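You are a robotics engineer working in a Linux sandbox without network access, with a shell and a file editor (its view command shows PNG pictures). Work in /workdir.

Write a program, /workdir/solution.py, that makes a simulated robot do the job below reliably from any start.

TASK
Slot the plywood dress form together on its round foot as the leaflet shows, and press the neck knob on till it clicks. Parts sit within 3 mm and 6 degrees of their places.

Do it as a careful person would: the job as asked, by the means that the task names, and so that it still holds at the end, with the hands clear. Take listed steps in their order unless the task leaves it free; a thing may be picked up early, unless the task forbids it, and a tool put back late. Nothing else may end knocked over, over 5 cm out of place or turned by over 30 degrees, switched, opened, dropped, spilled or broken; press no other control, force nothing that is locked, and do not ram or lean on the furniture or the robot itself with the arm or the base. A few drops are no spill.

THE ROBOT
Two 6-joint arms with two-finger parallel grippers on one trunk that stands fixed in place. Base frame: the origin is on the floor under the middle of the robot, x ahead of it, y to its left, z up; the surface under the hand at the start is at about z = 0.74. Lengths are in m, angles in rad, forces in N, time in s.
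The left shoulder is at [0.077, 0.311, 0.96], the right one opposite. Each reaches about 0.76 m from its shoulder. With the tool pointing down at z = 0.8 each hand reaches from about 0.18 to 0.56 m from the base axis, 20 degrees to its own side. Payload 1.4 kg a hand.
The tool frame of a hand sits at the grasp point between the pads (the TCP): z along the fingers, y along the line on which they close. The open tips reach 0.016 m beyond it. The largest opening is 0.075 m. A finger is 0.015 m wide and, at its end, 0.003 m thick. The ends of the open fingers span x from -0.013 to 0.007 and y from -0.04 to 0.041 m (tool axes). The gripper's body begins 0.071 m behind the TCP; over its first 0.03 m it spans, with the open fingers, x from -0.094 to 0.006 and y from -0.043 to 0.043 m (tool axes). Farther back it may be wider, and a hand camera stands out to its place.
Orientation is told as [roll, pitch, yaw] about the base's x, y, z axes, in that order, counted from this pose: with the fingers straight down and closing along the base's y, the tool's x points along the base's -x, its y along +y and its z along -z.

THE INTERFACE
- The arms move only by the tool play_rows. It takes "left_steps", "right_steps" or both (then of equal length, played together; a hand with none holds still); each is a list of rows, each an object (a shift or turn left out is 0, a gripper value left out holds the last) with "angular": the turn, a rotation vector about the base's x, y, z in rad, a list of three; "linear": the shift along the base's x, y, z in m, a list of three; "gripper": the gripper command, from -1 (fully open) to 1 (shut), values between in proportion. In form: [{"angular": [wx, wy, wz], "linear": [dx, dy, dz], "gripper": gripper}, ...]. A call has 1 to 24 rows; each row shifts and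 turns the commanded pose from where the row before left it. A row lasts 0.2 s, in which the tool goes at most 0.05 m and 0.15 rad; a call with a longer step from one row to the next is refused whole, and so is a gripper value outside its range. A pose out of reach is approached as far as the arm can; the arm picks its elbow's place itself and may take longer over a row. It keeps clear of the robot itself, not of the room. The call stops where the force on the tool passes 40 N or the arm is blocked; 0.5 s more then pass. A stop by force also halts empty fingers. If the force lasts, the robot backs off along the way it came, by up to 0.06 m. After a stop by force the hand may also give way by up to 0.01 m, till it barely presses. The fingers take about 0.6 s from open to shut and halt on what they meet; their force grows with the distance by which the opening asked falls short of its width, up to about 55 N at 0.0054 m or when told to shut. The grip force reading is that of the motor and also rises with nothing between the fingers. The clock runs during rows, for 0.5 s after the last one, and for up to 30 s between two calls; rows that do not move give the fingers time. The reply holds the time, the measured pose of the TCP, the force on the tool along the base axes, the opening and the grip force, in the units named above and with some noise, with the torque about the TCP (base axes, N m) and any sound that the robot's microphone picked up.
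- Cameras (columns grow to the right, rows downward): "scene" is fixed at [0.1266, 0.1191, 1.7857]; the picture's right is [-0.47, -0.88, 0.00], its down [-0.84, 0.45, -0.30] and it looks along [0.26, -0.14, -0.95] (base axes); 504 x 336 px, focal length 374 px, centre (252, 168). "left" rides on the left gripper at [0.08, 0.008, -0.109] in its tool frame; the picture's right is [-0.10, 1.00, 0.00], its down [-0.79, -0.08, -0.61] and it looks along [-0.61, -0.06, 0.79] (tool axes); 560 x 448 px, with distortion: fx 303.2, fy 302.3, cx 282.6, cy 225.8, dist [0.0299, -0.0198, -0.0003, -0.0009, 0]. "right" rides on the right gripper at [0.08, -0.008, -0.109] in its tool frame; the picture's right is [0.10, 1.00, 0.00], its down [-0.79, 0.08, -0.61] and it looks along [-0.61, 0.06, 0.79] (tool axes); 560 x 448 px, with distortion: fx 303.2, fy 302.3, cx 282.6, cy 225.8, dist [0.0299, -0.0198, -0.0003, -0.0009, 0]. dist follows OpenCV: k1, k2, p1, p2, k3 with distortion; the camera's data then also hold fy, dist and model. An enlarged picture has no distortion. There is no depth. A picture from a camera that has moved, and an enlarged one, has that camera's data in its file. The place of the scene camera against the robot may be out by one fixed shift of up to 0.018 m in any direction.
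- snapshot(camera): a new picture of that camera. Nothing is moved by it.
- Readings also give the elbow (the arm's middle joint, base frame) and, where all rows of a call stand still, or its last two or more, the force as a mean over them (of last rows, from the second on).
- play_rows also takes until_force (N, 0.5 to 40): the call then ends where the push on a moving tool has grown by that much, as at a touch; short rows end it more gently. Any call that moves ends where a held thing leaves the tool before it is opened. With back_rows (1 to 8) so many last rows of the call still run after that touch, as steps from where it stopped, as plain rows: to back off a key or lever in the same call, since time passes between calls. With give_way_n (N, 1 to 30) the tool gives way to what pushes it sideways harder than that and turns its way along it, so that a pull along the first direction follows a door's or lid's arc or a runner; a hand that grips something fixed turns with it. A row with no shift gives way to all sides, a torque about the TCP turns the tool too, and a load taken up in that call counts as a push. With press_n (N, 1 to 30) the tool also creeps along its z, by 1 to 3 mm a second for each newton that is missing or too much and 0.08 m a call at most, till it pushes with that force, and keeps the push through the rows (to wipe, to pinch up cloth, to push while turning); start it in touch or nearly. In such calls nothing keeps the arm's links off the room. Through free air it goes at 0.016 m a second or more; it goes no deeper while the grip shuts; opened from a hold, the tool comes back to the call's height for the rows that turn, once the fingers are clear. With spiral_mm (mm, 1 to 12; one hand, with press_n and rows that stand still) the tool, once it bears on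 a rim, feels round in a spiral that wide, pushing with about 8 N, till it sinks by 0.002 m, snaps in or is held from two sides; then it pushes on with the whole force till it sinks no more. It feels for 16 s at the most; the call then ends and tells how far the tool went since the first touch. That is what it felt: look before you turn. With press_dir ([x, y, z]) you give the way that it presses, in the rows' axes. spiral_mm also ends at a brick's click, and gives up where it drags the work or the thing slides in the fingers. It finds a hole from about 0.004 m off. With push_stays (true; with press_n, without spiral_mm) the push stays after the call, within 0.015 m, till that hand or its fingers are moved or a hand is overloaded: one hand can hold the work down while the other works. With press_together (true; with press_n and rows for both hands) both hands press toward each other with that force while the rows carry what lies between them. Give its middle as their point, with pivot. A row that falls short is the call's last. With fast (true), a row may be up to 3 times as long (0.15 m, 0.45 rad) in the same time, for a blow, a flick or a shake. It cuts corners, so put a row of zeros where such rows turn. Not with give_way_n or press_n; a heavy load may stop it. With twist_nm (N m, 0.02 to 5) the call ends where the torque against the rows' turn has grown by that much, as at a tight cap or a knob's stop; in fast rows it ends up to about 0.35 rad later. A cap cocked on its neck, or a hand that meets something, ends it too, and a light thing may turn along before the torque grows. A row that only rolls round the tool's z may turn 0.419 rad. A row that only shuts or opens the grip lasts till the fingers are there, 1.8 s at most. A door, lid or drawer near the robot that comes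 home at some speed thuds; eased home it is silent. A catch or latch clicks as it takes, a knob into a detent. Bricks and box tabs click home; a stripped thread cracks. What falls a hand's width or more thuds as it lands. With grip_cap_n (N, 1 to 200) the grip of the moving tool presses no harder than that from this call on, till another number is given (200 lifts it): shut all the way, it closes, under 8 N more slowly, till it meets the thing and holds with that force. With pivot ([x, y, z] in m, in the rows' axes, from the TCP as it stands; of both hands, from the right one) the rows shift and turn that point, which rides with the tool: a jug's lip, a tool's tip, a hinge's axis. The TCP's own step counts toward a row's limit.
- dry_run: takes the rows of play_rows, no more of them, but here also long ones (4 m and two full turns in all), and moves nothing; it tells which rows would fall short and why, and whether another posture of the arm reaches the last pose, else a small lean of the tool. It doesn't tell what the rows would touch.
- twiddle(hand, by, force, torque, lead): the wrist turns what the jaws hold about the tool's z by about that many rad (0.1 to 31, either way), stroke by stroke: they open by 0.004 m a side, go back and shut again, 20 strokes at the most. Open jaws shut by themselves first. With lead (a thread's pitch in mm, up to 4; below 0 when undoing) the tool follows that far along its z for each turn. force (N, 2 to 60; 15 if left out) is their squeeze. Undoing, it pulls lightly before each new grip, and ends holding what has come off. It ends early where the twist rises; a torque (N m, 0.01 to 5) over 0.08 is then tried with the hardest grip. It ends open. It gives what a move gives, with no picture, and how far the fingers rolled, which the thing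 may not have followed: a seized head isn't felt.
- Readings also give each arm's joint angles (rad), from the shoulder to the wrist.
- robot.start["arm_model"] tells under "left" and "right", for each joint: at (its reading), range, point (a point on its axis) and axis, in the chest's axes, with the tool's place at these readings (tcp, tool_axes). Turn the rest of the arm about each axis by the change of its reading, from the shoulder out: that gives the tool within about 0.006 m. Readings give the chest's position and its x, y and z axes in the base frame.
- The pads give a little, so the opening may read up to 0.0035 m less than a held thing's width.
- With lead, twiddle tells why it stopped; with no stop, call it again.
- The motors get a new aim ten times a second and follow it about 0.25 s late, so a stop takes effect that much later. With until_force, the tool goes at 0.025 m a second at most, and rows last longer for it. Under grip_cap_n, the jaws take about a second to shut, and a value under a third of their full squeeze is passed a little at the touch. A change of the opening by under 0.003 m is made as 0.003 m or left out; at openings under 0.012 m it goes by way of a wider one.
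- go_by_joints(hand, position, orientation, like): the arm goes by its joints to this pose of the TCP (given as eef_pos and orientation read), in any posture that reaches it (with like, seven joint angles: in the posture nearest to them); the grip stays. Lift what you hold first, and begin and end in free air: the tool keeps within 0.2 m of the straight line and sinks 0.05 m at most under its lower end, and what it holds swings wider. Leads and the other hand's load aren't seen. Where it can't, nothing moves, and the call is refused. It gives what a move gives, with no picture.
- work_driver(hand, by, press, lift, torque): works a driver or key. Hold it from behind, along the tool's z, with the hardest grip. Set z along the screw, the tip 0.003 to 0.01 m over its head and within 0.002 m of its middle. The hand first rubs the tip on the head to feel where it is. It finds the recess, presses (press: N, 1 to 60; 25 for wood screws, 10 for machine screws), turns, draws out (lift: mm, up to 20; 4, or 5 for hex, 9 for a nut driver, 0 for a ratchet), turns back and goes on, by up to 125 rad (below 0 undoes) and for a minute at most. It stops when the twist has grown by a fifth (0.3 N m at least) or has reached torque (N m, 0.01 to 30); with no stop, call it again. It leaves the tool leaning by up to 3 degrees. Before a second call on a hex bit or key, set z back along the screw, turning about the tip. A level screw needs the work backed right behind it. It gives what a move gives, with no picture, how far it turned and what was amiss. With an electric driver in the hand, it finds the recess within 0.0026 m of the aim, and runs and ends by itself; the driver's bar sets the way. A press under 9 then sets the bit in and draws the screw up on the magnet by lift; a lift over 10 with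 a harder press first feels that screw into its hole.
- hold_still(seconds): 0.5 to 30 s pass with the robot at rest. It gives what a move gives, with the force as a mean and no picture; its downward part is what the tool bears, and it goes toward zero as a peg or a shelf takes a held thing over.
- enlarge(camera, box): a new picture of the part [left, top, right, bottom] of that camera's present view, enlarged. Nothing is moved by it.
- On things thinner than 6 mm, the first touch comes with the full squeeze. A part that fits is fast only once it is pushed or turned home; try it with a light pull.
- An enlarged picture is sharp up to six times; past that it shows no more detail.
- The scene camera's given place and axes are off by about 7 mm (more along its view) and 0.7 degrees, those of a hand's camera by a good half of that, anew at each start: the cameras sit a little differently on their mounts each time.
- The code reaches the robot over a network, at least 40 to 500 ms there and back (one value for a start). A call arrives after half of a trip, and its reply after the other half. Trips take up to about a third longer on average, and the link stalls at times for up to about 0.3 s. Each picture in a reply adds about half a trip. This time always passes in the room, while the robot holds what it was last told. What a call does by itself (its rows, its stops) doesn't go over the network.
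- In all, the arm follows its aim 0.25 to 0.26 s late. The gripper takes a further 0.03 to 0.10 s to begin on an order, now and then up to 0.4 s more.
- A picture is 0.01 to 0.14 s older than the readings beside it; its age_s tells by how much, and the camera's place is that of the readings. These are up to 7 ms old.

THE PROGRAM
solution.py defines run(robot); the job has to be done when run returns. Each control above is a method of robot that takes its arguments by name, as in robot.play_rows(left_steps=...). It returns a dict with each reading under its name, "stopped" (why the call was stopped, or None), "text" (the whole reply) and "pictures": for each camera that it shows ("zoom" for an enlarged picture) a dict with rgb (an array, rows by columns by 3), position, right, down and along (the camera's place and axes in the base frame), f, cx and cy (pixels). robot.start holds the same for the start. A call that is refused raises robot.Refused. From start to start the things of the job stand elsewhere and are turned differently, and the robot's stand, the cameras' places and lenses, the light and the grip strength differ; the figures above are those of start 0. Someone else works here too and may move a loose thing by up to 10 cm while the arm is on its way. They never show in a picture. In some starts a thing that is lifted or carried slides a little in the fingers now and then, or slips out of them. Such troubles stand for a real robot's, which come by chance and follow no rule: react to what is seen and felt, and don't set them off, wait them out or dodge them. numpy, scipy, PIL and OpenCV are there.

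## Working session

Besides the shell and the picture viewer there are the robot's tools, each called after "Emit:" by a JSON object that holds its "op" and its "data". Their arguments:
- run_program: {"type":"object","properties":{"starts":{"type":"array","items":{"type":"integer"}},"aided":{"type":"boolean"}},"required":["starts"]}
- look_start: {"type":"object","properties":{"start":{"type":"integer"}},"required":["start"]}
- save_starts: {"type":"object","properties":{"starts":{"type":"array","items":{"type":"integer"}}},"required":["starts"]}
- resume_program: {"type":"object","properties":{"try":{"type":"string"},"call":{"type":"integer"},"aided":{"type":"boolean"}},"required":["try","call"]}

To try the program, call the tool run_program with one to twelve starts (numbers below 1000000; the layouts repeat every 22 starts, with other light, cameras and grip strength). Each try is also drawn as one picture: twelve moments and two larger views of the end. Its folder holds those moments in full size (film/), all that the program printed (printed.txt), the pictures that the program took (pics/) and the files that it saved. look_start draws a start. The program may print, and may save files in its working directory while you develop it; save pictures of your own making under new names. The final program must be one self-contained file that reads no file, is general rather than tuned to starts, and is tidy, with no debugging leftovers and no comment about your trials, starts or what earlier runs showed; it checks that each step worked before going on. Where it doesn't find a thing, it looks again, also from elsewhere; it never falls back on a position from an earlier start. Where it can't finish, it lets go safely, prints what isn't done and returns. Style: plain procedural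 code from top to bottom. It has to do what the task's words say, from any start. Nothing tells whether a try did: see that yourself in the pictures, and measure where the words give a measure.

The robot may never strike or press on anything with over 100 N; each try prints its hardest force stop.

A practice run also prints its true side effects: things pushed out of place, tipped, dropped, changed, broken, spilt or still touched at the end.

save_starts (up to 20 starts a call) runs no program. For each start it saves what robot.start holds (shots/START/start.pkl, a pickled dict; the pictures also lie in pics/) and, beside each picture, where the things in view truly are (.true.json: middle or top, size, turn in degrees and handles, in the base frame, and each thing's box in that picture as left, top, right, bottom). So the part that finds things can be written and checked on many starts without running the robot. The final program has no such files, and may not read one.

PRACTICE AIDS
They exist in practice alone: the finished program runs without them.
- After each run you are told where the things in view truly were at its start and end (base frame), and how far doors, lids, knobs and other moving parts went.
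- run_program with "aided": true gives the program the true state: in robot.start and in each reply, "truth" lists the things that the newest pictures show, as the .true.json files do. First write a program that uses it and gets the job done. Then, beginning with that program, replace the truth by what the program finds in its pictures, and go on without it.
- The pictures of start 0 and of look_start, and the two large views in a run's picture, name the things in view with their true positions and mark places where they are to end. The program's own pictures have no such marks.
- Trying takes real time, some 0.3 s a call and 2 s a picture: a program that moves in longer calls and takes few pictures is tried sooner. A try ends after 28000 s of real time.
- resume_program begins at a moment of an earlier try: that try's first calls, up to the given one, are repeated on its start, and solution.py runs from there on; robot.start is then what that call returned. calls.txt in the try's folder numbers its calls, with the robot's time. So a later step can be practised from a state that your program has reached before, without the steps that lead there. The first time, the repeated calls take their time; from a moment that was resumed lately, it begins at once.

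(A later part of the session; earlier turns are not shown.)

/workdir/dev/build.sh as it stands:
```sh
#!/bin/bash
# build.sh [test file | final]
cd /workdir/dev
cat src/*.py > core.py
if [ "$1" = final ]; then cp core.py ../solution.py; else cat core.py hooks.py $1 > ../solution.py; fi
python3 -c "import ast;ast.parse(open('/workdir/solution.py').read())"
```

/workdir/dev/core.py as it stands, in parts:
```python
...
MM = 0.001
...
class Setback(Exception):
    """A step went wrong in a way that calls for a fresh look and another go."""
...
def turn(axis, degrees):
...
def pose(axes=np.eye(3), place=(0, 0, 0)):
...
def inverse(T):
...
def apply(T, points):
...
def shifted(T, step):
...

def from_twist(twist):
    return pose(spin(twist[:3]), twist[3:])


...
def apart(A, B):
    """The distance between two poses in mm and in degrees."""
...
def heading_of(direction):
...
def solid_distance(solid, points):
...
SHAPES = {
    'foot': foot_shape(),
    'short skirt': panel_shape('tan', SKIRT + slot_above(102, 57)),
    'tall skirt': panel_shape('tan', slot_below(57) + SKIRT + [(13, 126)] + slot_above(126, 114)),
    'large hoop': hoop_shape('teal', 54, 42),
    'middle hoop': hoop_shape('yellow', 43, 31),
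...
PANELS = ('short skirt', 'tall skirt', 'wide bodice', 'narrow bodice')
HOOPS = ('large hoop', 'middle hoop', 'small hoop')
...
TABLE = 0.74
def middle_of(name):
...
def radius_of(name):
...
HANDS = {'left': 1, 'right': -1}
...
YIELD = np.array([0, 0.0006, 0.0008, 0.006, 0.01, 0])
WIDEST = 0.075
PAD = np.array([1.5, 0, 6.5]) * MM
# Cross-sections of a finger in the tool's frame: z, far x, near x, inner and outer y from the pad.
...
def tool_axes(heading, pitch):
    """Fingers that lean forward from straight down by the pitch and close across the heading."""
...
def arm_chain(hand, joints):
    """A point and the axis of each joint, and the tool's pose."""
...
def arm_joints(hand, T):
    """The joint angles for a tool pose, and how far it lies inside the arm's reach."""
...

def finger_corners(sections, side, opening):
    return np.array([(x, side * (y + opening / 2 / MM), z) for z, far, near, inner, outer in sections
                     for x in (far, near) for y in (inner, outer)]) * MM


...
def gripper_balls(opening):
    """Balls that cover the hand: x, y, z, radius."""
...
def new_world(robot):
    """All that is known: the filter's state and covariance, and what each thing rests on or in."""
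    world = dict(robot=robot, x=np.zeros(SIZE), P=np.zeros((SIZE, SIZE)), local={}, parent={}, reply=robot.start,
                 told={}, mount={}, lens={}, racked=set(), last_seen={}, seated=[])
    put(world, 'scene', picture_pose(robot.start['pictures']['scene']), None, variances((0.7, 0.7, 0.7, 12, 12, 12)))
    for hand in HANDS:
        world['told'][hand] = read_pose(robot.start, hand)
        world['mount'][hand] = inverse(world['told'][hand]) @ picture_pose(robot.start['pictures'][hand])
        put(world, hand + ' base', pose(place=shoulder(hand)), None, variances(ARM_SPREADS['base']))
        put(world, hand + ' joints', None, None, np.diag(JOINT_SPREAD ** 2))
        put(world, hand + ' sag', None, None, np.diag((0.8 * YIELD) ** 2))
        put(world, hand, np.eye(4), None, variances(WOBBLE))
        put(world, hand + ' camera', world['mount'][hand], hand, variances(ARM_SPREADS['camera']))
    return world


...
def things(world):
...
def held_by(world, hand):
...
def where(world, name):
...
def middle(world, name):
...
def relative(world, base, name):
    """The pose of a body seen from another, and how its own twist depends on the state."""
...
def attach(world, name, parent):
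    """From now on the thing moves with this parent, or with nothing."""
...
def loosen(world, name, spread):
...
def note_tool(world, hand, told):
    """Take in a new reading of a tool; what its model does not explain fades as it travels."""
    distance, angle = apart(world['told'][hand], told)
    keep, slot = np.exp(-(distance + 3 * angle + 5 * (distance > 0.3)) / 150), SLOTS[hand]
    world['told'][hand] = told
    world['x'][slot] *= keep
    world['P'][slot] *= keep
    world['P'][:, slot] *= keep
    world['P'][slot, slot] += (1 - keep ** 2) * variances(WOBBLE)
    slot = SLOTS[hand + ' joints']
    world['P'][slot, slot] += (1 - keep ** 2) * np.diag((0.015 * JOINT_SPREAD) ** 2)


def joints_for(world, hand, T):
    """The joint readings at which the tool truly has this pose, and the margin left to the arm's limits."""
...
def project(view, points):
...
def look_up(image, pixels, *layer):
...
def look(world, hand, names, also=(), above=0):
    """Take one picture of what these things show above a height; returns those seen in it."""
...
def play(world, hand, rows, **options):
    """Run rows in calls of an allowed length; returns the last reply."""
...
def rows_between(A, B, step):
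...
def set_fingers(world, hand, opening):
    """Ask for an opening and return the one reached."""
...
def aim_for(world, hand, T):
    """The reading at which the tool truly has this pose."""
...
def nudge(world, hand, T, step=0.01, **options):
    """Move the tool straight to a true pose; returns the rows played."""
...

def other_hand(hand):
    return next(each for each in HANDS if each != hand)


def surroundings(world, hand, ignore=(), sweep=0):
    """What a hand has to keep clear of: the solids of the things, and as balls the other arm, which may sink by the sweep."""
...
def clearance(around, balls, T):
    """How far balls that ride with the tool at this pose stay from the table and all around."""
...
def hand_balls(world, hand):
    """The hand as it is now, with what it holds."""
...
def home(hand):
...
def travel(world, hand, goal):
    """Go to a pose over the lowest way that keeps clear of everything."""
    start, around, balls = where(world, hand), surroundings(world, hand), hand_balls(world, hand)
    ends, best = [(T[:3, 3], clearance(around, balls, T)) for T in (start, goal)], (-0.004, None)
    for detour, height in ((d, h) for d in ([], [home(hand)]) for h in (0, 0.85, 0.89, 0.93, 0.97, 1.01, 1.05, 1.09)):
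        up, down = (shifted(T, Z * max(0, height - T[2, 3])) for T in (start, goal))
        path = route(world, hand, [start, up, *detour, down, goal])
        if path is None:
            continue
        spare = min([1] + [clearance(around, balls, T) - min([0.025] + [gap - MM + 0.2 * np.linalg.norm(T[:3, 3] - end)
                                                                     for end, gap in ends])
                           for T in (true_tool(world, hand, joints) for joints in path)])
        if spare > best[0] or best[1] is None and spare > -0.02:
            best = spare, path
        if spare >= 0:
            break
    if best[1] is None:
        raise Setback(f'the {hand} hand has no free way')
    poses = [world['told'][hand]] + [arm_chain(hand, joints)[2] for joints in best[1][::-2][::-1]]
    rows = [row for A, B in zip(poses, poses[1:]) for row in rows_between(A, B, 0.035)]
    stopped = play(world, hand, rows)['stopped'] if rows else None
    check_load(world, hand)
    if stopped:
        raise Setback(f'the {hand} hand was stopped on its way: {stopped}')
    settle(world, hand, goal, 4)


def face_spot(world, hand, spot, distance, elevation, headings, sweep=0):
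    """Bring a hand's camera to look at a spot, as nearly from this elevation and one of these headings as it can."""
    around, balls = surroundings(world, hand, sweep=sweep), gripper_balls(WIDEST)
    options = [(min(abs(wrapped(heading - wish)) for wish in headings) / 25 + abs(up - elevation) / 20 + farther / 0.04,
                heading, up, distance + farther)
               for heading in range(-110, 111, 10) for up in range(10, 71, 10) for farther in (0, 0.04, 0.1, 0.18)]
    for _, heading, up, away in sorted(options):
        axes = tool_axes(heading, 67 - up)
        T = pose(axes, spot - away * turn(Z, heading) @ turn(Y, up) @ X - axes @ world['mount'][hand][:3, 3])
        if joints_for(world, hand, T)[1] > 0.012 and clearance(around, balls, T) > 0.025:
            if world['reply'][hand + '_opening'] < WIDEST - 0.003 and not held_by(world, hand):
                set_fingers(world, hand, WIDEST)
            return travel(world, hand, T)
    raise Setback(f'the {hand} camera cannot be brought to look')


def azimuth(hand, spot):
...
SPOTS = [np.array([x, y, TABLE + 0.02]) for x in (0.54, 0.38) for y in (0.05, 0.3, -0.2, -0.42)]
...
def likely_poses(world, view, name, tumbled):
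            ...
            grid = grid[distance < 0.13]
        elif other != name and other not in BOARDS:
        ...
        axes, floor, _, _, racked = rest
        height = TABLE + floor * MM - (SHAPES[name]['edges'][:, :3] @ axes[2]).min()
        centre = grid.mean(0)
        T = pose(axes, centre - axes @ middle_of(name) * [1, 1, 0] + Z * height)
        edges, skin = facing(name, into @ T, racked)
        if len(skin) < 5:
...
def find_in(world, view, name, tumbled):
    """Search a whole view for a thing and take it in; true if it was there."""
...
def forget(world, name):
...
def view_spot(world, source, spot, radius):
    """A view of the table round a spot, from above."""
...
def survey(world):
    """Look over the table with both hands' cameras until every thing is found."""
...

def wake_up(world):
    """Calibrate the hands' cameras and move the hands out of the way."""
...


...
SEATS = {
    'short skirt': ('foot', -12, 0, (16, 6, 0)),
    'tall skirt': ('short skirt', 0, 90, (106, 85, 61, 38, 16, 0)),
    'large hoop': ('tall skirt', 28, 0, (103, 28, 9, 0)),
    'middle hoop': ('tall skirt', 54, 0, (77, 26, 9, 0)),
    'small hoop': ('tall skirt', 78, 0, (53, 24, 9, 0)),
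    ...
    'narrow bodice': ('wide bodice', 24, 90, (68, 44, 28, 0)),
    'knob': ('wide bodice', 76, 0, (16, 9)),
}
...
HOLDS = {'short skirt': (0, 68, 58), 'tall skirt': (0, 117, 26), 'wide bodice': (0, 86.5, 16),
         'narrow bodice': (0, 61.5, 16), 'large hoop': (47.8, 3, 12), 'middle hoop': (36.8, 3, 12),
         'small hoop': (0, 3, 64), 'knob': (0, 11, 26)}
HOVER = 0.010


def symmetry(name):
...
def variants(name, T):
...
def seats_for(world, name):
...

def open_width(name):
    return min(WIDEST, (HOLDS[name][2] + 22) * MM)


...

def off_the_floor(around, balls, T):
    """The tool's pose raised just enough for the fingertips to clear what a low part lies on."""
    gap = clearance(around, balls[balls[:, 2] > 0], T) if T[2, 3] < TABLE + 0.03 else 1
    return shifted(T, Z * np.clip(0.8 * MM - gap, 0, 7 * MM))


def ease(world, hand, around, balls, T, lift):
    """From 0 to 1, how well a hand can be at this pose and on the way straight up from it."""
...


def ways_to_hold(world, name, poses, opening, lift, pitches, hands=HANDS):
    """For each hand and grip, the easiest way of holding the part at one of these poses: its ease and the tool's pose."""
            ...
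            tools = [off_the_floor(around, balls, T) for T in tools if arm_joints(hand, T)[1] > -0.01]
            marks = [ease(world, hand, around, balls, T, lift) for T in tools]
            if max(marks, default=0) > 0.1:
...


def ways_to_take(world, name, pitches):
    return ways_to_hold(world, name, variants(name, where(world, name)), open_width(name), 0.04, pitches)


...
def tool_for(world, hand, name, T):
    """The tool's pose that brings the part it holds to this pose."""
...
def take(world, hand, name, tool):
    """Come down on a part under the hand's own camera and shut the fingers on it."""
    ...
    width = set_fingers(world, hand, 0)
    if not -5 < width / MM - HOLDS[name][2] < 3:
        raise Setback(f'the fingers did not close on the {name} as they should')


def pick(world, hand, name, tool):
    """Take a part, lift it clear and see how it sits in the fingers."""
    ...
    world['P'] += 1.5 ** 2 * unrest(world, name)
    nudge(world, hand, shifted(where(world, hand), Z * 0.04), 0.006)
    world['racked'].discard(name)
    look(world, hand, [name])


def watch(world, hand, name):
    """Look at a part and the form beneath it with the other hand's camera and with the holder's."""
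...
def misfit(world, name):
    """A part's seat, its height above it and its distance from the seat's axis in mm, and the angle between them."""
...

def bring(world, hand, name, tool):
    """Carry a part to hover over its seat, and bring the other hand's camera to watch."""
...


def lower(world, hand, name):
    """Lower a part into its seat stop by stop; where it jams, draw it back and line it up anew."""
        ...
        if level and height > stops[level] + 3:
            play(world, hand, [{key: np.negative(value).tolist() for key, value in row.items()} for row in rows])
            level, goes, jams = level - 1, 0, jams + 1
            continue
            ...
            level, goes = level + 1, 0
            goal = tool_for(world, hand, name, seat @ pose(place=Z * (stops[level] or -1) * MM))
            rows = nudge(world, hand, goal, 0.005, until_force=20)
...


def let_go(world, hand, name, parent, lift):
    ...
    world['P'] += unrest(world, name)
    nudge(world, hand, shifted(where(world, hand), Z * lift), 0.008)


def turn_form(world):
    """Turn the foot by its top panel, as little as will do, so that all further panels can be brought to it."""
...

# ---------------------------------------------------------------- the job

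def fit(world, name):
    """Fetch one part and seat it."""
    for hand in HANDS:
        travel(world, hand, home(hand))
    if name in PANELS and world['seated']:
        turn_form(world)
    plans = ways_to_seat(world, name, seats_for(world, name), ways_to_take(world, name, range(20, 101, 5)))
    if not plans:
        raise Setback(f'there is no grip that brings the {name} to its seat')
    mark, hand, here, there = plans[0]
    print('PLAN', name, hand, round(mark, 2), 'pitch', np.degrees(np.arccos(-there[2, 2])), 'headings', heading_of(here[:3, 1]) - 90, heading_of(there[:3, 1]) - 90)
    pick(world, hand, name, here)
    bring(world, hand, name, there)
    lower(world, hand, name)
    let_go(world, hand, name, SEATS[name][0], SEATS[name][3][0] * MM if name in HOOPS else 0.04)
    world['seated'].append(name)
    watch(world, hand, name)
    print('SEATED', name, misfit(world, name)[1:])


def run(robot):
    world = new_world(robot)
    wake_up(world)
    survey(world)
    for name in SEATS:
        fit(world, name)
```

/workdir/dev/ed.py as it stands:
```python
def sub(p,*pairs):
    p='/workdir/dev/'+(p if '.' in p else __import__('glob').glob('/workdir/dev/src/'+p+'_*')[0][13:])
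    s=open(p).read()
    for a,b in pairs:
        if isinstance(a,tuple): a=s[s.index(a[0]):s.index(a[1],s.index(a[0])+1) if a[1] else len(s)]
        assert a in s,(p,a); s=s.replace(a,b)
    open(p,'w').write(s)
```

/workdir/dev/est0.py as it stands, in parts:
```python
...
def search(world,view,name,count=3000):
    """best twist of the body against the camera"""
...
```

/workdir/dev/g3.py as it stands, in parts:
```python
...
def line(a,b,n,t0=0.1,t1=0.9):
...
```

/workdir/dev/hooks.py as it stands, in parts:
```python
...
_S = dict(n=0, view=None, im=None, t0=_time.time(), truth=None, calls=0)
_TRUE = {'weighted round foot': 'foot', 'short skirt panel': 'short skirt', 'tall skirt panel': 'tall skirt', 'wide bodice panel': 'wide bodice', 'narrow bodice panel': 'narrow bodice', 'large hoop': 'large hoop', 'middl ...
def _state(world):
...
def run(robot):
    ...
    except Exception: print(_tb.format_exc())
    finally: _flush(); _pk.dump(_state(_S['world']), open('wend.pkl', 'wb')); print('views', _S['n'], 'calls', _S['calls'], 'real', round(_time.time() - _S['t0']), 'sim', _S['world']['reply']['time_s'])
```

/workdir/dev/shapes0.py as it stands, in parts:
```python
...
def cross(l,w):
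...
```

Emit:
{"op": "resume_program", "data": {"try": "015_start0", "call": 384}}

```text
start 0: the program ran to its end; ended at 845 s after 25 calls; force stops 0; side effects: df knob is still touched; picture: runs/018_start0/film.png
truly, at the start (base frame, m): weighted round foot middle [0.468, 0.033, 0.751], turned 66.0 degrees; short skirt panel middle [0.46, 0.295, 0.799], turned -95.0 degrees; tall skirt panel middle [0.615, 0.282, 0.811], turned -95.0 degrees; wide bodice panel middle [0.544, 0.338, 0.792], turned -95.0 degrees; narrow bodice panel middle [0.536, 0.237, 0.78], turned -95.0 degrees; large hoop middle [0.615, -0.211, 0.758], turned -91.0 degrees; middle hoop middle [0.474, -0.261, 0.758], turned -91.0 degrees; small hoop middle [0.505, -0.134, 0.758], turned -91.0 degrees; neck knob middle [0.547, -0.323, 0.761], turned -170.0 degrees; cardboard base middle [0.566, -0.428, 0.745], turned 91.0 degrees; dress panel board middle [0.52, 0.29, 0.75], turned -95.0 degrees; dress hoop board middle [0.545, -0.2, 0.748], turned -91.0 degrees
truly, at the end (base frame, m): weighted round foot middle [0.47, 0.032, 0.751], turned 84.0 degrees; short skirt panel middle [0.471, 0.034, 0.802], turned -96.0 degrees; tall skirt panel middle [0.472, 0.034, 0.814], turned 174.0 degrees; wide bodice panel middle [0.475, 0.038, 0.897], turned -97.0 degrees; narrow bodice panel middle [0.479, 0.038, 0.909], turned 174.0 degrees; large hoop middle [0.47, 0.033, 0.781], turned 12.0 degrees; middle hoop middle [0.472, 0.034, 0.807], turned -47.0 degrees; small hoop middle [0.473, 0.034, 0.831], turned -54.0 degrees; neck knob middle [0.475, 0.04, 0.943], turned -105.0 degrees; dress hoop board middle [0.545, -0.2, 0.748], turned -91.0 degrees; dress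 panel board middle [0.52, 0.29, 0.75], turned -95.0 degrees; dress form leaflet middle [0.81, 0.019, 0.873], turned -91.0 degrees
lt [1.57 0.82]
TRY 21 1 0 21
   play right 21 rows [ -82.38  -70.44 -118.64]  at [470.1  44.  956.7] F [0.0, 0.2, 4.0] open 0.0243 stopped in row 21 (right hand): the arm was blocked; the commanded pose is now the measured one ['stops so far: 5', 'stopped in row 21 (right hand): the arm was blocked; the commanded pose is now the measured one'] ['stops so far']
-- view 513 left f=1030 call 21 t=44
   saw  knob n1 sup 0.94 col 0.83 share 0.40 off [-0.43  0.01  0.51] [ 0.37 -1.11 -0.03]
   saw  wide bodice n1 sup 1.00 col 0.99 share 0.36 off [ 0.49  0.58 -0.46] [ 0.23 -0.01 -0.21]
   saw  tall skirt n1 sup 0.96 col 0.84 share 0.09 off [-0.1   0.32  0.05] [-0.65 -0.33 -0.36]
   saw  narrow bodice n1 sup 0.96 col 0.99 share 0.46 off [ 0.13 -0.83  0.28] [ 0.44 -0.25 -0.12]
-- view 514 right f=588 call 22 t=45
   saw  knob n1 sup 0.90 col 0.60 share 0.75 off [ 0.39 -0.06  0.08] [ 1.01 -0.21 -0.35]
   saw  wide bodice n1 sup 1.00 col 0.98 share 0.42 off [ 0.36  0.57 -0.25] [-0.22 -0.59 -0.7 ]
   saw  tall skirt n1 sup 0.95 col 0.31 share 0.08 off [ 0.28 -0.01  0.42] [-0.47  0.02 -0.55]
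   saw  narrow bodice n1 sup 0.98 col 0.79 share 0.32 off [-0.44 -0.44 -0.02] [ 0.25 -0.06 -0.01]
EASED [-0.01  1.12  1.59] wide tilt [1.74 1.2 ]
TRY 21 2 3 10
   play right 13 rows [ -82.26  -70.71 -118.11]  at [470.2  44.8 956. ] F [-0.8, -0.3, 3.0] open 0.0243 stopped in row 13 (right hand): the arm was blocked; the commanded pose is now the measured one ['stops so far: 6', 'stopped in row 13 (right hand): the arm was blocked; the commanded pose is now the measured one'] ['stops so far']
-- view 515 left f=1035 call 24 t=50
   saw  knob n1 sup 0.94 col 0.89 share 0.36 off [-0.46 -0.1   0.5 ] [ 0.16 -0.96  0.36]
   saw  wide bodice n1 sup 0.98 col 0.98 share 0.33 off [ 0.61  0.6  -0.55] [ 0.24  0.04 -0.13]
   saw  tall skirt n1 sup 0.98 col 0.84 share 0.09 off [-0.11  0.36  0.23] [-0.7  -0.33 -0.14]
   saw  narrow bodice n1 sup 0.96 col 0.99 share 0.49 off [-0.19 -0.76  0.3 ] [0.22 0.44 0.6 ]
-- view 516 right f=587 call 25 t=52
   saw  knob n1 sup 0.88 col 0.59 share 0.75 off [ 0.17  0.06 -0.1 ] [ 0.9  -0.28 -0.28]
   saw  wide bodice n1 sup 1.00 col 0.97 share 0.42 off [ 0.35  0.76 -0.27] [-0.27 -0.44 -0.6 ]
   saw  tall skirt n1 sup 0.94 col 0.30 share 0.07 off [ 0.27 -0.02  0.2 ] [-0.4  -0.05 -0.43]
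   saw  narrow bodice n1 sup 0.98 col 0.72 share 0.32 off [-0.52 -0.55  0.06] [ 0.17 -0.07  0.05]
EASED [0.01 1.24 1.72] wide tilt [1.96 1.68]
views 516 calls 25 real 52 sim 843.0
```

```bash
cd /workdir/runs/018_start0; grep -vE "^   (saw|MISS)|^--|^(left|chest)" printed.txt | cut -c1-220
```

```text
   play right 5 rows [ 0.   0.  -7.5]  at [464.   35.8 958.3] F [-0.1, 0.2, 0.4] open 0.0243   
TRY 18 2 0 9
   play right 9 rows [ -69.86  -58.42 -104.31]  at [459.6  32.8 946.9] F [0.7, 1.2, 17.3] open 0.0243  ['heard: snap'] ['heard']
   play right 9 rows [ 69.86  58.42 104.31]  at [464.3  36.1 955.7] F [-2.1, -2.5, -1.1] open 0.0243   
EASED [0.32 0.3  0.36] wide tilt [ 0.16 -0.1 ]
TRY 21 2 0 10
   play right 10 rows [ -83.8   -70.01 -116.62]  at [465.8  39.1 957.2] F [1.1, 0.3, 1.0] open 0.0243 stopped in row 10 (right hand): the arm was blocked; the commanded pose is now the measured one ['stops so far: 1', 's
EASED [0.33 1.97 0.86] wide tilt [ 0.38 -0.35]
TRY 24 2 0 12
   play right 12 rows [ -96.89  -81.7  -129.63]  at [467.6  40.7 956.6] F [-2.3, -0.9, 3.9] open 0.0243 stopped in row 12 (right hand): the arm was blocked; the commanded pose is now the measured one ['stops so far: 2', 
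EASED [-0.16  0.96  1.29] wide tilt [ 0.67 -0.04]
TRY 28 2 0 14
   play right 14 rows [-115.36  -97.86 -143.15]  at [469.9  43.9 958. ] F [-1.7, -1.9, 3.3] open 0.0243 stopped in row 14 (right hand): the arm was blocked; the commanded pose is now the measured one ['stops so far: 3', 
EASED [0.14 2.15 1.79] wide tilt [1.1  0.39]
TRY 18 2 12 9
   play right 21 rows [ -68.93  -58.91 -107.4 ]  at [470.3  43.8 957.2] F [0.6, 1.1, 3.9] open 0.0243 stopped in row 21 (right hand): the arm was blocked; the commanded pose is now the measured one ['stops so far: 4', 's
EASED [-0.11  1.07  1.47] wide tilt [1.57 0.82]
TRY 21 1 0 21
   play right 21 rows [ -82.38  -70.44 -118.64]  at [470.1  44.  956.7] F [0.0, 0.2, 4.0] open 0.0243 stopped in row 21 (right hand): the arm was blocked; the commanded pose is now the measured one ['stops so far: 5', 's
EASED [-0.01  1.12  1.59] wide tilt [1.74 1.2 ]
TRY 21 2 3 10
   play right 13 rows [ -82.26  -70.71 -118.11]  at [470.2  44.8 956. ] F [-0.8, -0.3, 3.0] open 0.0243 stopped in row 13 (right hand): the arm was blocked; the commanded pose is now the measured one ['stops so far: 6', 
EASED [0.01 1.24 1.72] wide tilt [1.96 1.68]
views 516 calls 25 real 52 sim 843.0
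```

```bash
cd /workdir/dev; cp -r src /tmp/src_bak1; python3 - <<'EOF'
from ed import sub
sub('c',("WIDEST = 0.075\n","STIFFNESS = np.array([80, 80, 80, 10, 10, 10])\nWIDEST = 0.075\n"),
("def finger_corners(",'''def pressing(hand, joints):
    """The change of the joints' aims that makes the pads press straight down with one newton more."""
    points, axes, T = arm_chain(hand, joints)
    return (np.cross(Z, apply(T, PAD) - points) * axes).sum(1) * (1 / STIFFNESS + YIELD)


def finger_corners('''))
sub('d',("last_seen={}, seated=[])","last_seen={}, seated=[], turned=0, clicked=False, setbacks=0)"),
("distance + 3 * angle + 5 * (distance > 0.3)","distance + 3 * angle + 1 + 4 * (distance > 0.3)"))
sub('f',("def other_hand(",'''def follow(poses, step):
    return [row for A, B in zip(poses, poses[1:]) for row in rows_between(A, B, step)]


def rise(world, hand, height):
    nudge(world, hand, shifted(where(world, hand), Z * height), 0.007)


def other_hand('''),
("""    poses = [world['told'][hand]] + [arm_chain(hand, joints)[2] for joints in best[1][::-2][::-1]]
    rows = [row for A, B in zip(poses, poses[1:]) for row in rows_between(A, B, 0.035)]
""","""    rows = follow([world['told'][hand]] + [arm_chain(hand, joints)[2] for joints in best[1][::-2][::-1]], 0.035)
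"""),
("def face_spot(",'''def go_home(world):
    """Take the empty hands out of the way, the higher one first."""
    for hand in sorted(HANDS, key=lambda hand: -world['told'][hand][2, 3]):
        if not held_by(world, hand) and apart(where(world, hand), home(hand))[0] > 15:
            travel(world, hand, home(hand))


def face_spot('''))
sub('g',("""    for hand in HANDS:
        travel(world, hand, home(hand))
""","    go_home(world)\n"),
("def wake_up(",'''def search(world, name):
    """Look for a lost thing where it was last seen, then all over the table with either hand."""
    near = np.clip(world['last_seen'].get(name, SPOTS[0]), (0.34, -0.5, 0), (0.62, 0.5, TABLE + 0.02))
    spots = [near] + sorted(SPOTS, key=lambda spot: np.linalg.norm(spot - near))
    for side, radius in ((1, 0.14), (-1, 0.18)):
        for spot in spots:
            hand = 'left' if side * spot[1] > 0 else 'right'
            hand = other_hand(hand) if held_by(world, hand) else hand
            if side < 0 and abs(spot[1]) > 0.25:
                hand = other_hand(hand)
            if not held_by(world, other_hand(hand)):
                travel(world, other_hand(hand), home(other_hand(hand)))
            view = view_spot(world, hand, spot, radius)
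            if find_in(world, view, name, False) or name in PANELS + HOOPS and find_in(world, view, name, True):
                return
    raise Setback(f'the {name} cannot be found')


def free_spots(world, hand, radius):
    """Bare spots of the table in front of a hand, the roomiest and handiest first."""
    spots = np.mgrid[0.35:0.52:0.04, -0.3:0.31:0.04, TABLE:1].reshape(3, -1).T
    view = view_spot(world, 'scene', spots.mean(0), 0.32)
    seen = apply(inverse(where(world, 'scene')), spots)
    bare = look_up(view['distances'].min(0), project(view, seen)) * seen[:, 2] / view['f']
    room = np.min([solid_distance(solid, apply(into, spots)) for into, solid, _, _ in surroundings(world, hand)[0]], axis=0)
    marks = np.minimum(room, radius + 0.05) + np.minimum(bare, radius + 0.02) - np.abs(spots[:, 1] - 0.1 * HANDS[hand]) / 10
    return spots[np.argsort(-marks)]


def wake_up('''))
sub('h',("'knob': ('wide bodice', 76, 0, (16, 9))","'knob': ('wide bodice', 76, 0, (16, 2))"),
("HOVER = 0.010\n","HOVER = 0.010\nPITCHES = range(-100, 101, 5)\n"),
("def open_width(name):",'''def hover_of(name):
    return SEATS[name][3][0] * MM + HOVER


def open_width(name):'''),
(("def off_the_floor(","def ease("),'''def off_the_floor(around, balls, T):
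    """The tool's pose raised till the fingertips just reach what a low part lies on."""
    gap = clearance(around, balls[balls[:, 2] > 0], T) if T[2, 3] < TABLE + 0.03 else 1
    return shifted(T, Z * np.clip(-gap, 0, 7 * MM))


'''),
("marks = [ease(world, hand, around, balls, T, lift) for T in tools]","marks = [ease(world, hand, around, balls, T, lift) * (1 - abs(T[2, 1])) for T in tools]"),
(("def ways_to_take(",None),'''def ways_to_take(world, name, pitches, T=None):
    return ways_to_hold(world, name, variants(name, where(world, name) if T is None else T), open_width(name), 0.04, pitches)


def ways_to_seat(world, name, seats, pitches, hands=HANDS):
    return ways_to_hold(world, name, seats, (HOLDS[name][2] + 2) * MM, hover_of(name), pitches, hands)


def best_way(taking, seating):
    """The way of taking a part that serves best at its seat too, and a mark from 0 to 1 for it."""
    marks = {way: (0.9 * min(taking[way][0], seating[way][0]) + 0.1 * max(taking[way][0], seating[way][0]))
             / (1 + abs(way[1][0] - 42) / 80) for way in taking if way in seating}
    return max(marks, key=marks.get, default=None), max(marks.values(), default=0)


def askew(name, axes):
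    """How many degrees a part with these axes is from lying so that it can be taken well."""
    tilt = np.degrees(np.arccos(np.clip(axes[2, 1 if name in PANELS else 2], -1, 1)))
    return min(tilt, abs(tilt - (90 if name == 'knob' else 180)))


def lying(name, axes, spot):
    """The pose of a part with these axes that lies on a spot."""
    return pose(axes, spot - axes @ middle_of(name) * [1, 1, 0] - Z * (SHAPES[name]['edges'][:, :3] @ axes[2]).min())


'''))
sub('g',("""        height = TABLE + floor * MM - (SHAPES[name]['edges'][:, :3] @ axes[2]).min()
        centre = grid.mean(0)
        T = pose(axes, centre - axes @ middle_of(name) * [1, 1, 0] + Z * height)
""","""        centre = grid.mean(0)
        T = lying(name, axes, centre + Z * (TABLE + floor * MM))
"""))
sub('i',("""    if not -5 < width / MM - HOLDS[name][2] < 3:
""","""    if not -5 < width / MM - HOLDS[name][2] < 3:
        set_fingers(world, hand, open_width(name))
"""),
("    nudge(world, hand, shifted(where(world, hand), Z * 0.04), 0.006)\n    world['racked'].discard(name)\n","    world['racked'].discard(name)\n    rise(world, hand, 0.04)\n"),
(("def bring(","def lower("),'''def bring(world, hand, name, seat):
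    """Carry a part to hover over its seat, and bring the other hand's camera to watch."""
    top = hover_of(name)
    travel(world, hand, tool_for(world, hand, name, shifted(seat, Z * top)))
    heading = heading_of(where(world, hand)[:3, 1]) - 90
    face_spot(world, other_hand(hand), seat[:3, 3] + Z * (top / 2 + 0.02), 0.27, (25, 40, 15)[world['setbacks'] % 3],
              [heading + 60 * HANDS[hand], heading + 120 * HANDS[hand]], top)


'''),
("            play(world, hand, [{key: np.negative(value).tolist() for key, value in row.items()} for row in rows])\n","            play(world, hand, undone(rows))\n"),
("(stops[level] or -1) * MM","(stops[level] - (level == len(stops) - 1)) * MM"),
("    nudge(world, hand, shifted(where(world, hand), Z * lift), 0.008)\n","    rise(world, hand, lift)\n"),
(("def turn_form(",None),'''def set_down(world, hand, name):
    """Lay a part on a free spot, turned so that a new grip can bring it to its seat."""
    G, around, balls = relative(world, hand, name)[0], surroundings(world, hand), gripper_balls(open_width(name))
    seating, options = ways_to_seat(world, name, seats_for(world, name), PITCHES[::2]), []
    for spot in free_spots(world, hand, radius_of(name))[:12:2]:
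        for heading in range(-120, 121, 20):
            turned = [tool_axes(heading, pitch) @ G[:3, :3] for pitch in range(-45, 50, 3)]
            for axes in sorted((R for R in turned if askew(name, R) < 14), key=lambda R: askew(name, R)):
                T = lying(name, axes, spot)
                tool = off_the_floor(around, balls, T @ inverse(G))
                mark = ease(world, hand, around, balls, tool, 0.04)
                if mark > 0.4:
                    onward = best_way(ways_to_take(world, name, {key[0] for _, key in seating}, T), seating)[1]
                    options.append((onward + mark / 5 - askew(name, axes) / 100, tool))
                    break
        if any(mark > 0.6 for mark, _ in options):
            break
    if not options:
        raise Setback(f'there is no way to lay the {name} down')
    mark, tool = max(options, key=lambda option: option[0])
    print('SETDOWN', name, round(mark, 2), tool[:3, 3], heading_of(tool[:3, 1]) - 90, np.degrees(np.arccos(-tool[2, 2])))
    travel(world, hand, shifted(tool, Z * 0.03))
    nudge(world, hand, shifted(tool, -Z * MM), 0.004)
    let_go(world, hand, name, None, 0.05)
    loosen(world, name, (5, 5, 5, 3, 3, 1))
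    if name not in look(world, hand, [name]):
        forget(world, name)


def turn_form(world):
    """Turn the foot by its top panel, as little as will do, so that all further panels can be brought to it."""
    handle, pitches = [name for name in world['seated'] if name in PANELS][-1], range(20, 71, 10)
    taking = {name: ways_to_take(world, name, pitches) for name in PANELS if name in things(world) and name not in world['seated']}
    taking = {name: ways or {(hand, (50, 0)): (1, None) for hand in HANDS} for name, ways in taking.items()}
    holding, options = ways_to_take(world, handle, range(30, 61, 10)), []
    for angle in sorted(range(-48, 49, 4), key=abs):
        move = swivel(where(world, 'foot')[:3, 3], angle)
        worst = min(best_way(ways, ways_to_seat(world, name, [move @ T for T in seats_for(world, name)], pitches,
                                                {hand for hand, _ in ways}))[1] for name, ways in taking.items())
        mark, hand, tool = max(((min(mark, 50 * joints_for(world, hand, shifted(move @ T, Z * 0.04))[1]), hand, T)
                                for (hand, _), (mark, T) in holding.items()), key=lambda way: way[0], default=(0, None, None))
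        toll = abs(angle) / 300 + 0.25 * (abs(world['turned'] + angle) > 26) + 0.15
        options.append((min(worst, 3 * mark) - toll if angle else worst, angle, hand, tool))
        if options[-1][0] > 0.55:
            break
    print('TURN', [(round(float(o[0]), 2), o[1]) for o in options])
    _, angle, hand, tool = max(options, key=lambda option: option[0])
    if angle:
        take(world, hand, handle, tool)
        start, foot = where(world, hand), where(world, 'foot')
        moves = [swivel(foot[:3, 3], part) for part in np.linspace(0, angle, abs(angle) // 2 + 1)]
        play(world, hand, follow([aim_for(world, hand, move @ start) for move in moves], 0.01))
        world['local']['foot'], world['turned'] = moves[-1] @ foot, world['turned'] + angle
        loosen(world, 'foot', (0, 0, 2, 2, 2, 0))
        let_go(world, hand, handle, SEATS[handle][0], 0.04)
        if handle not in look(world, hand, [handle, 'foot'], world['seated']):
            raise Setback('the form is not where it was turned to')
        go_home(world)


def press_knob(world):
    """Grip the knob where it rests on the neck and press it straight down, harder each time, till it clicks."""
    go_home(world)
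    ways = ways_to_take(world, 'knob', range(20, 71, 5))
    if not ways:
        raise Setback('there is no grip for pressing the knob')
    hand, grip = max(ways, key=lambda way: ways[way][0] - way[1][0] / 80)
    print('PRESS', hand, grip, ways[hand, grip][0])
    take(world, hand, 'knob', ways[hand, grip][1])
    for force in (18, 23, 29):
        joints = arm_joints(hand, world['told'][hand])[0]
        rows = follow([arm_chain(hand, joints + pressing(hand, joints) * part)[2] for part in np.linspace(0, force, 12)], 0.045)
        heard = str(play(world, hand, rows + [{}] + undone(rows)).get('heard'))
        if 'snap' in heard or 'click' in heard:
            world['clicked'] = True
            break
    let_go(world, hand, 'knob', SEATS['knob'][0], 0.04)
    if not world['clicked']:
        raise Setback('the knob did not click')


'''))
sub('f',("def rise(",'''def undone(rows):
    return [{key: np.negative(value).tolist() for key, value in row.items()} for row in rows[::-1]]


def rise('''))
sub('a',("def from_twist(",'''def swivel(centre, degrees):
    """The move that turns things about an upright line."""
    return pose(place=centre) @ pose(turn(Z, degrees)) @ pose(place=-centre)


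def from_twist('''))
open('src/j_task.py','w').write('''# ---------------------------------------------------------------- the job

def fetch(world, name):
    """Pick a part up with a grip that serves at its seat, or else with one by which it can be laid down better."""
    go_home(world)
    if name in PANELS and world['seated']:
        turn_form(world)
    taking = ways_to_take(world, name, PITCHES)
    way, mark = best_way(taking, ways_to_seat(world, name, seats_for(world, name), {key[0] for _, key in taking}))
    if mark < 0.2:
        taking = ways_to_take(world, name, range(-145, 146, 5))
        way = max(taking, key=lambda way: taking[way][0] - abs(abs(way[1][0]) - 90) / 100, default=None)
    if way is None:
        raise Setback(f'there is no way to take the {name}')
    print('PLAN', name, way, round(mark, 2), round(taking[way][0], 2), 'heading', round(heading_of(taking[way][1][:3, 1]) - 90), 'tilt', round(np.degrees(np.arccos(where(world, name)[2, 2]))))
    pick(world, way[0], name, taking[way][1])


def fit(world, hand, name):
    """Seat the part that a hand holds; where its grip does not allow that, lay it down."""
    go_home(world)
    seats, around, balls = seats_for(world, name), surroundings(world, hand), gripper_balls((HOLDS[name][2] + 2) * MM)
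    marks = [ease(world, hand, around, balls, tool_for(world, hand, name, T), hover_of(name)) for T in seats]
    print('FIT', name, round(max(marks), 2))
    if max(marks) < 0.1:
        return set_down(world, hand, name)
    bring(world, hand, name, seats[np.argmax(marks)])
    lower(world, hand, name)
    let_go(world, hand, name, SEATS[name][0], SEATS[name][3][0] * MM if name in HOOPS else 0.04)
    if not watch(world, hand, name) or not sits(world, name):
        attach(world, name, None)
        raise Setback(f'the {name} did not stay in its seat')
    print('SEATED', name, np.array(misfit(world, name)[1:]))
    world['seated'].append(name)


def sits(world, name):
    _, height, aside, angle = misfit(world, name)
    return height < (3.5 if name == 'knob' and not world['clicked'] else 2) and aside < 2.5 and angle < 4


def inspect(world):
    """Look at the form from both sides; returns the parts that were seen in their seats."""
    seen = set()
    for hand in HANDS:
        if not held_by(world, hand):
            go_home(world)
            spot = middle(world, 'foot') + Z * 0.08
            face_spot(world, hand, spot, 0.3, 25, [azimuth(hand, spot)])
            seen |= look(world, hand, ['foot', *world['seated']])
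    return {name for name in seen if name == 'foot' or sits(world, name)}


def recover(world, name):
    """Draw the hands back from whatever they were at, and find out anew where the form and the part are."""
    for hand in HANDS:
        if held_by(world, hand):
            _, height, aside, _ = misfit(world, name)
            rise(world, hand, max(0, hover_of(name) - height * MM) * (aside < 30))
        elif clearance(surroundings(world, hand), hand_balls(world, hand), where(world, hand)) < 0.02:
            rise(world, hand, 0.04)
    seen = inspect(world)
    if 'foot' not in seen and not world['seated']:
        forget(world, 'foot')
    if name in things(world) and not world['parent'][name]:
        hand = 'left' if middle(world, name)[1] > 0 else 'right'
        go_home(world)
        face_spot(world, hand, middle(world, name), 0.3, 45, [azimuth(hand, middle(world, name)) / 2])
        if name not in look(world, hand, [name]):
            forget(world, name)


def advance(world, name):
    """Do the next thing that brings a part nearer to its seat."""
    if 'foot' not in things(world):
        search(world, 'foot')
    elif name not in things(world):
        search(world, name)
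    elif name in world['seated']:
        press_knob(world)
    elif world['parent'][name] in HANDS:
        fit(world, world['parent'][name], name)
    else:
        fetch(world, name)


def run(robot):
    world, troubled = new_world(robot), False
    wake_up(world)
    survey(world)
    for _ in range(70):
        name = next((name for name in SEATS if name not in world['seated']), 'knob')
        if world['clicked'] or world['setbacks'] > 5:
            break
        try:
            if troubled:
                troubled = False
                recover(world, name)
            advance(world, name)
        except (Setback, robot.Refused) as setback:
            print('SETBACK', setback)
            troubled, world['setbacks'] = True, world['setbacks'] + 1
    if world['clicked']:
        print('DONE', set(SEATS) - inspect(world))
    go_home(world)
''')
EOF
python3 - <<'EOF'
s=open('/workdir/dev/hooks.py').read()
s=s.replace("'real', round(_time.time() - _S['t0']), 'sim', _S['world']['reply']['time_s'])","'real', round(_time.time() - _S['t0']), 'sim', _S['world']['reply']['time_s']); print(*_LOG[-14:], sep='\\n')")
s=s.replace("_TRUE = {","""_LOG = []; _print = print
def print(*a, **k):
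    _print(*a, **k)
    if a and isinstance(a[0], str) and a[0].startswith(('SETBACK', 'DONE', 'SETDOWN', 'Traceback')) and 'sep' not in k: _LOG.append(f"[v{_S['n']}] " + ' '.join(map(str, a))[-300:])
_TRUE = {""",1)
open('/workdir/dev/hooks.py','w').write(s)
EOF
./build.sh; python3 -c "
import core" ; python3 -m pyflakes core.py 2>/dev/null | head
```

```text
(no output)
```

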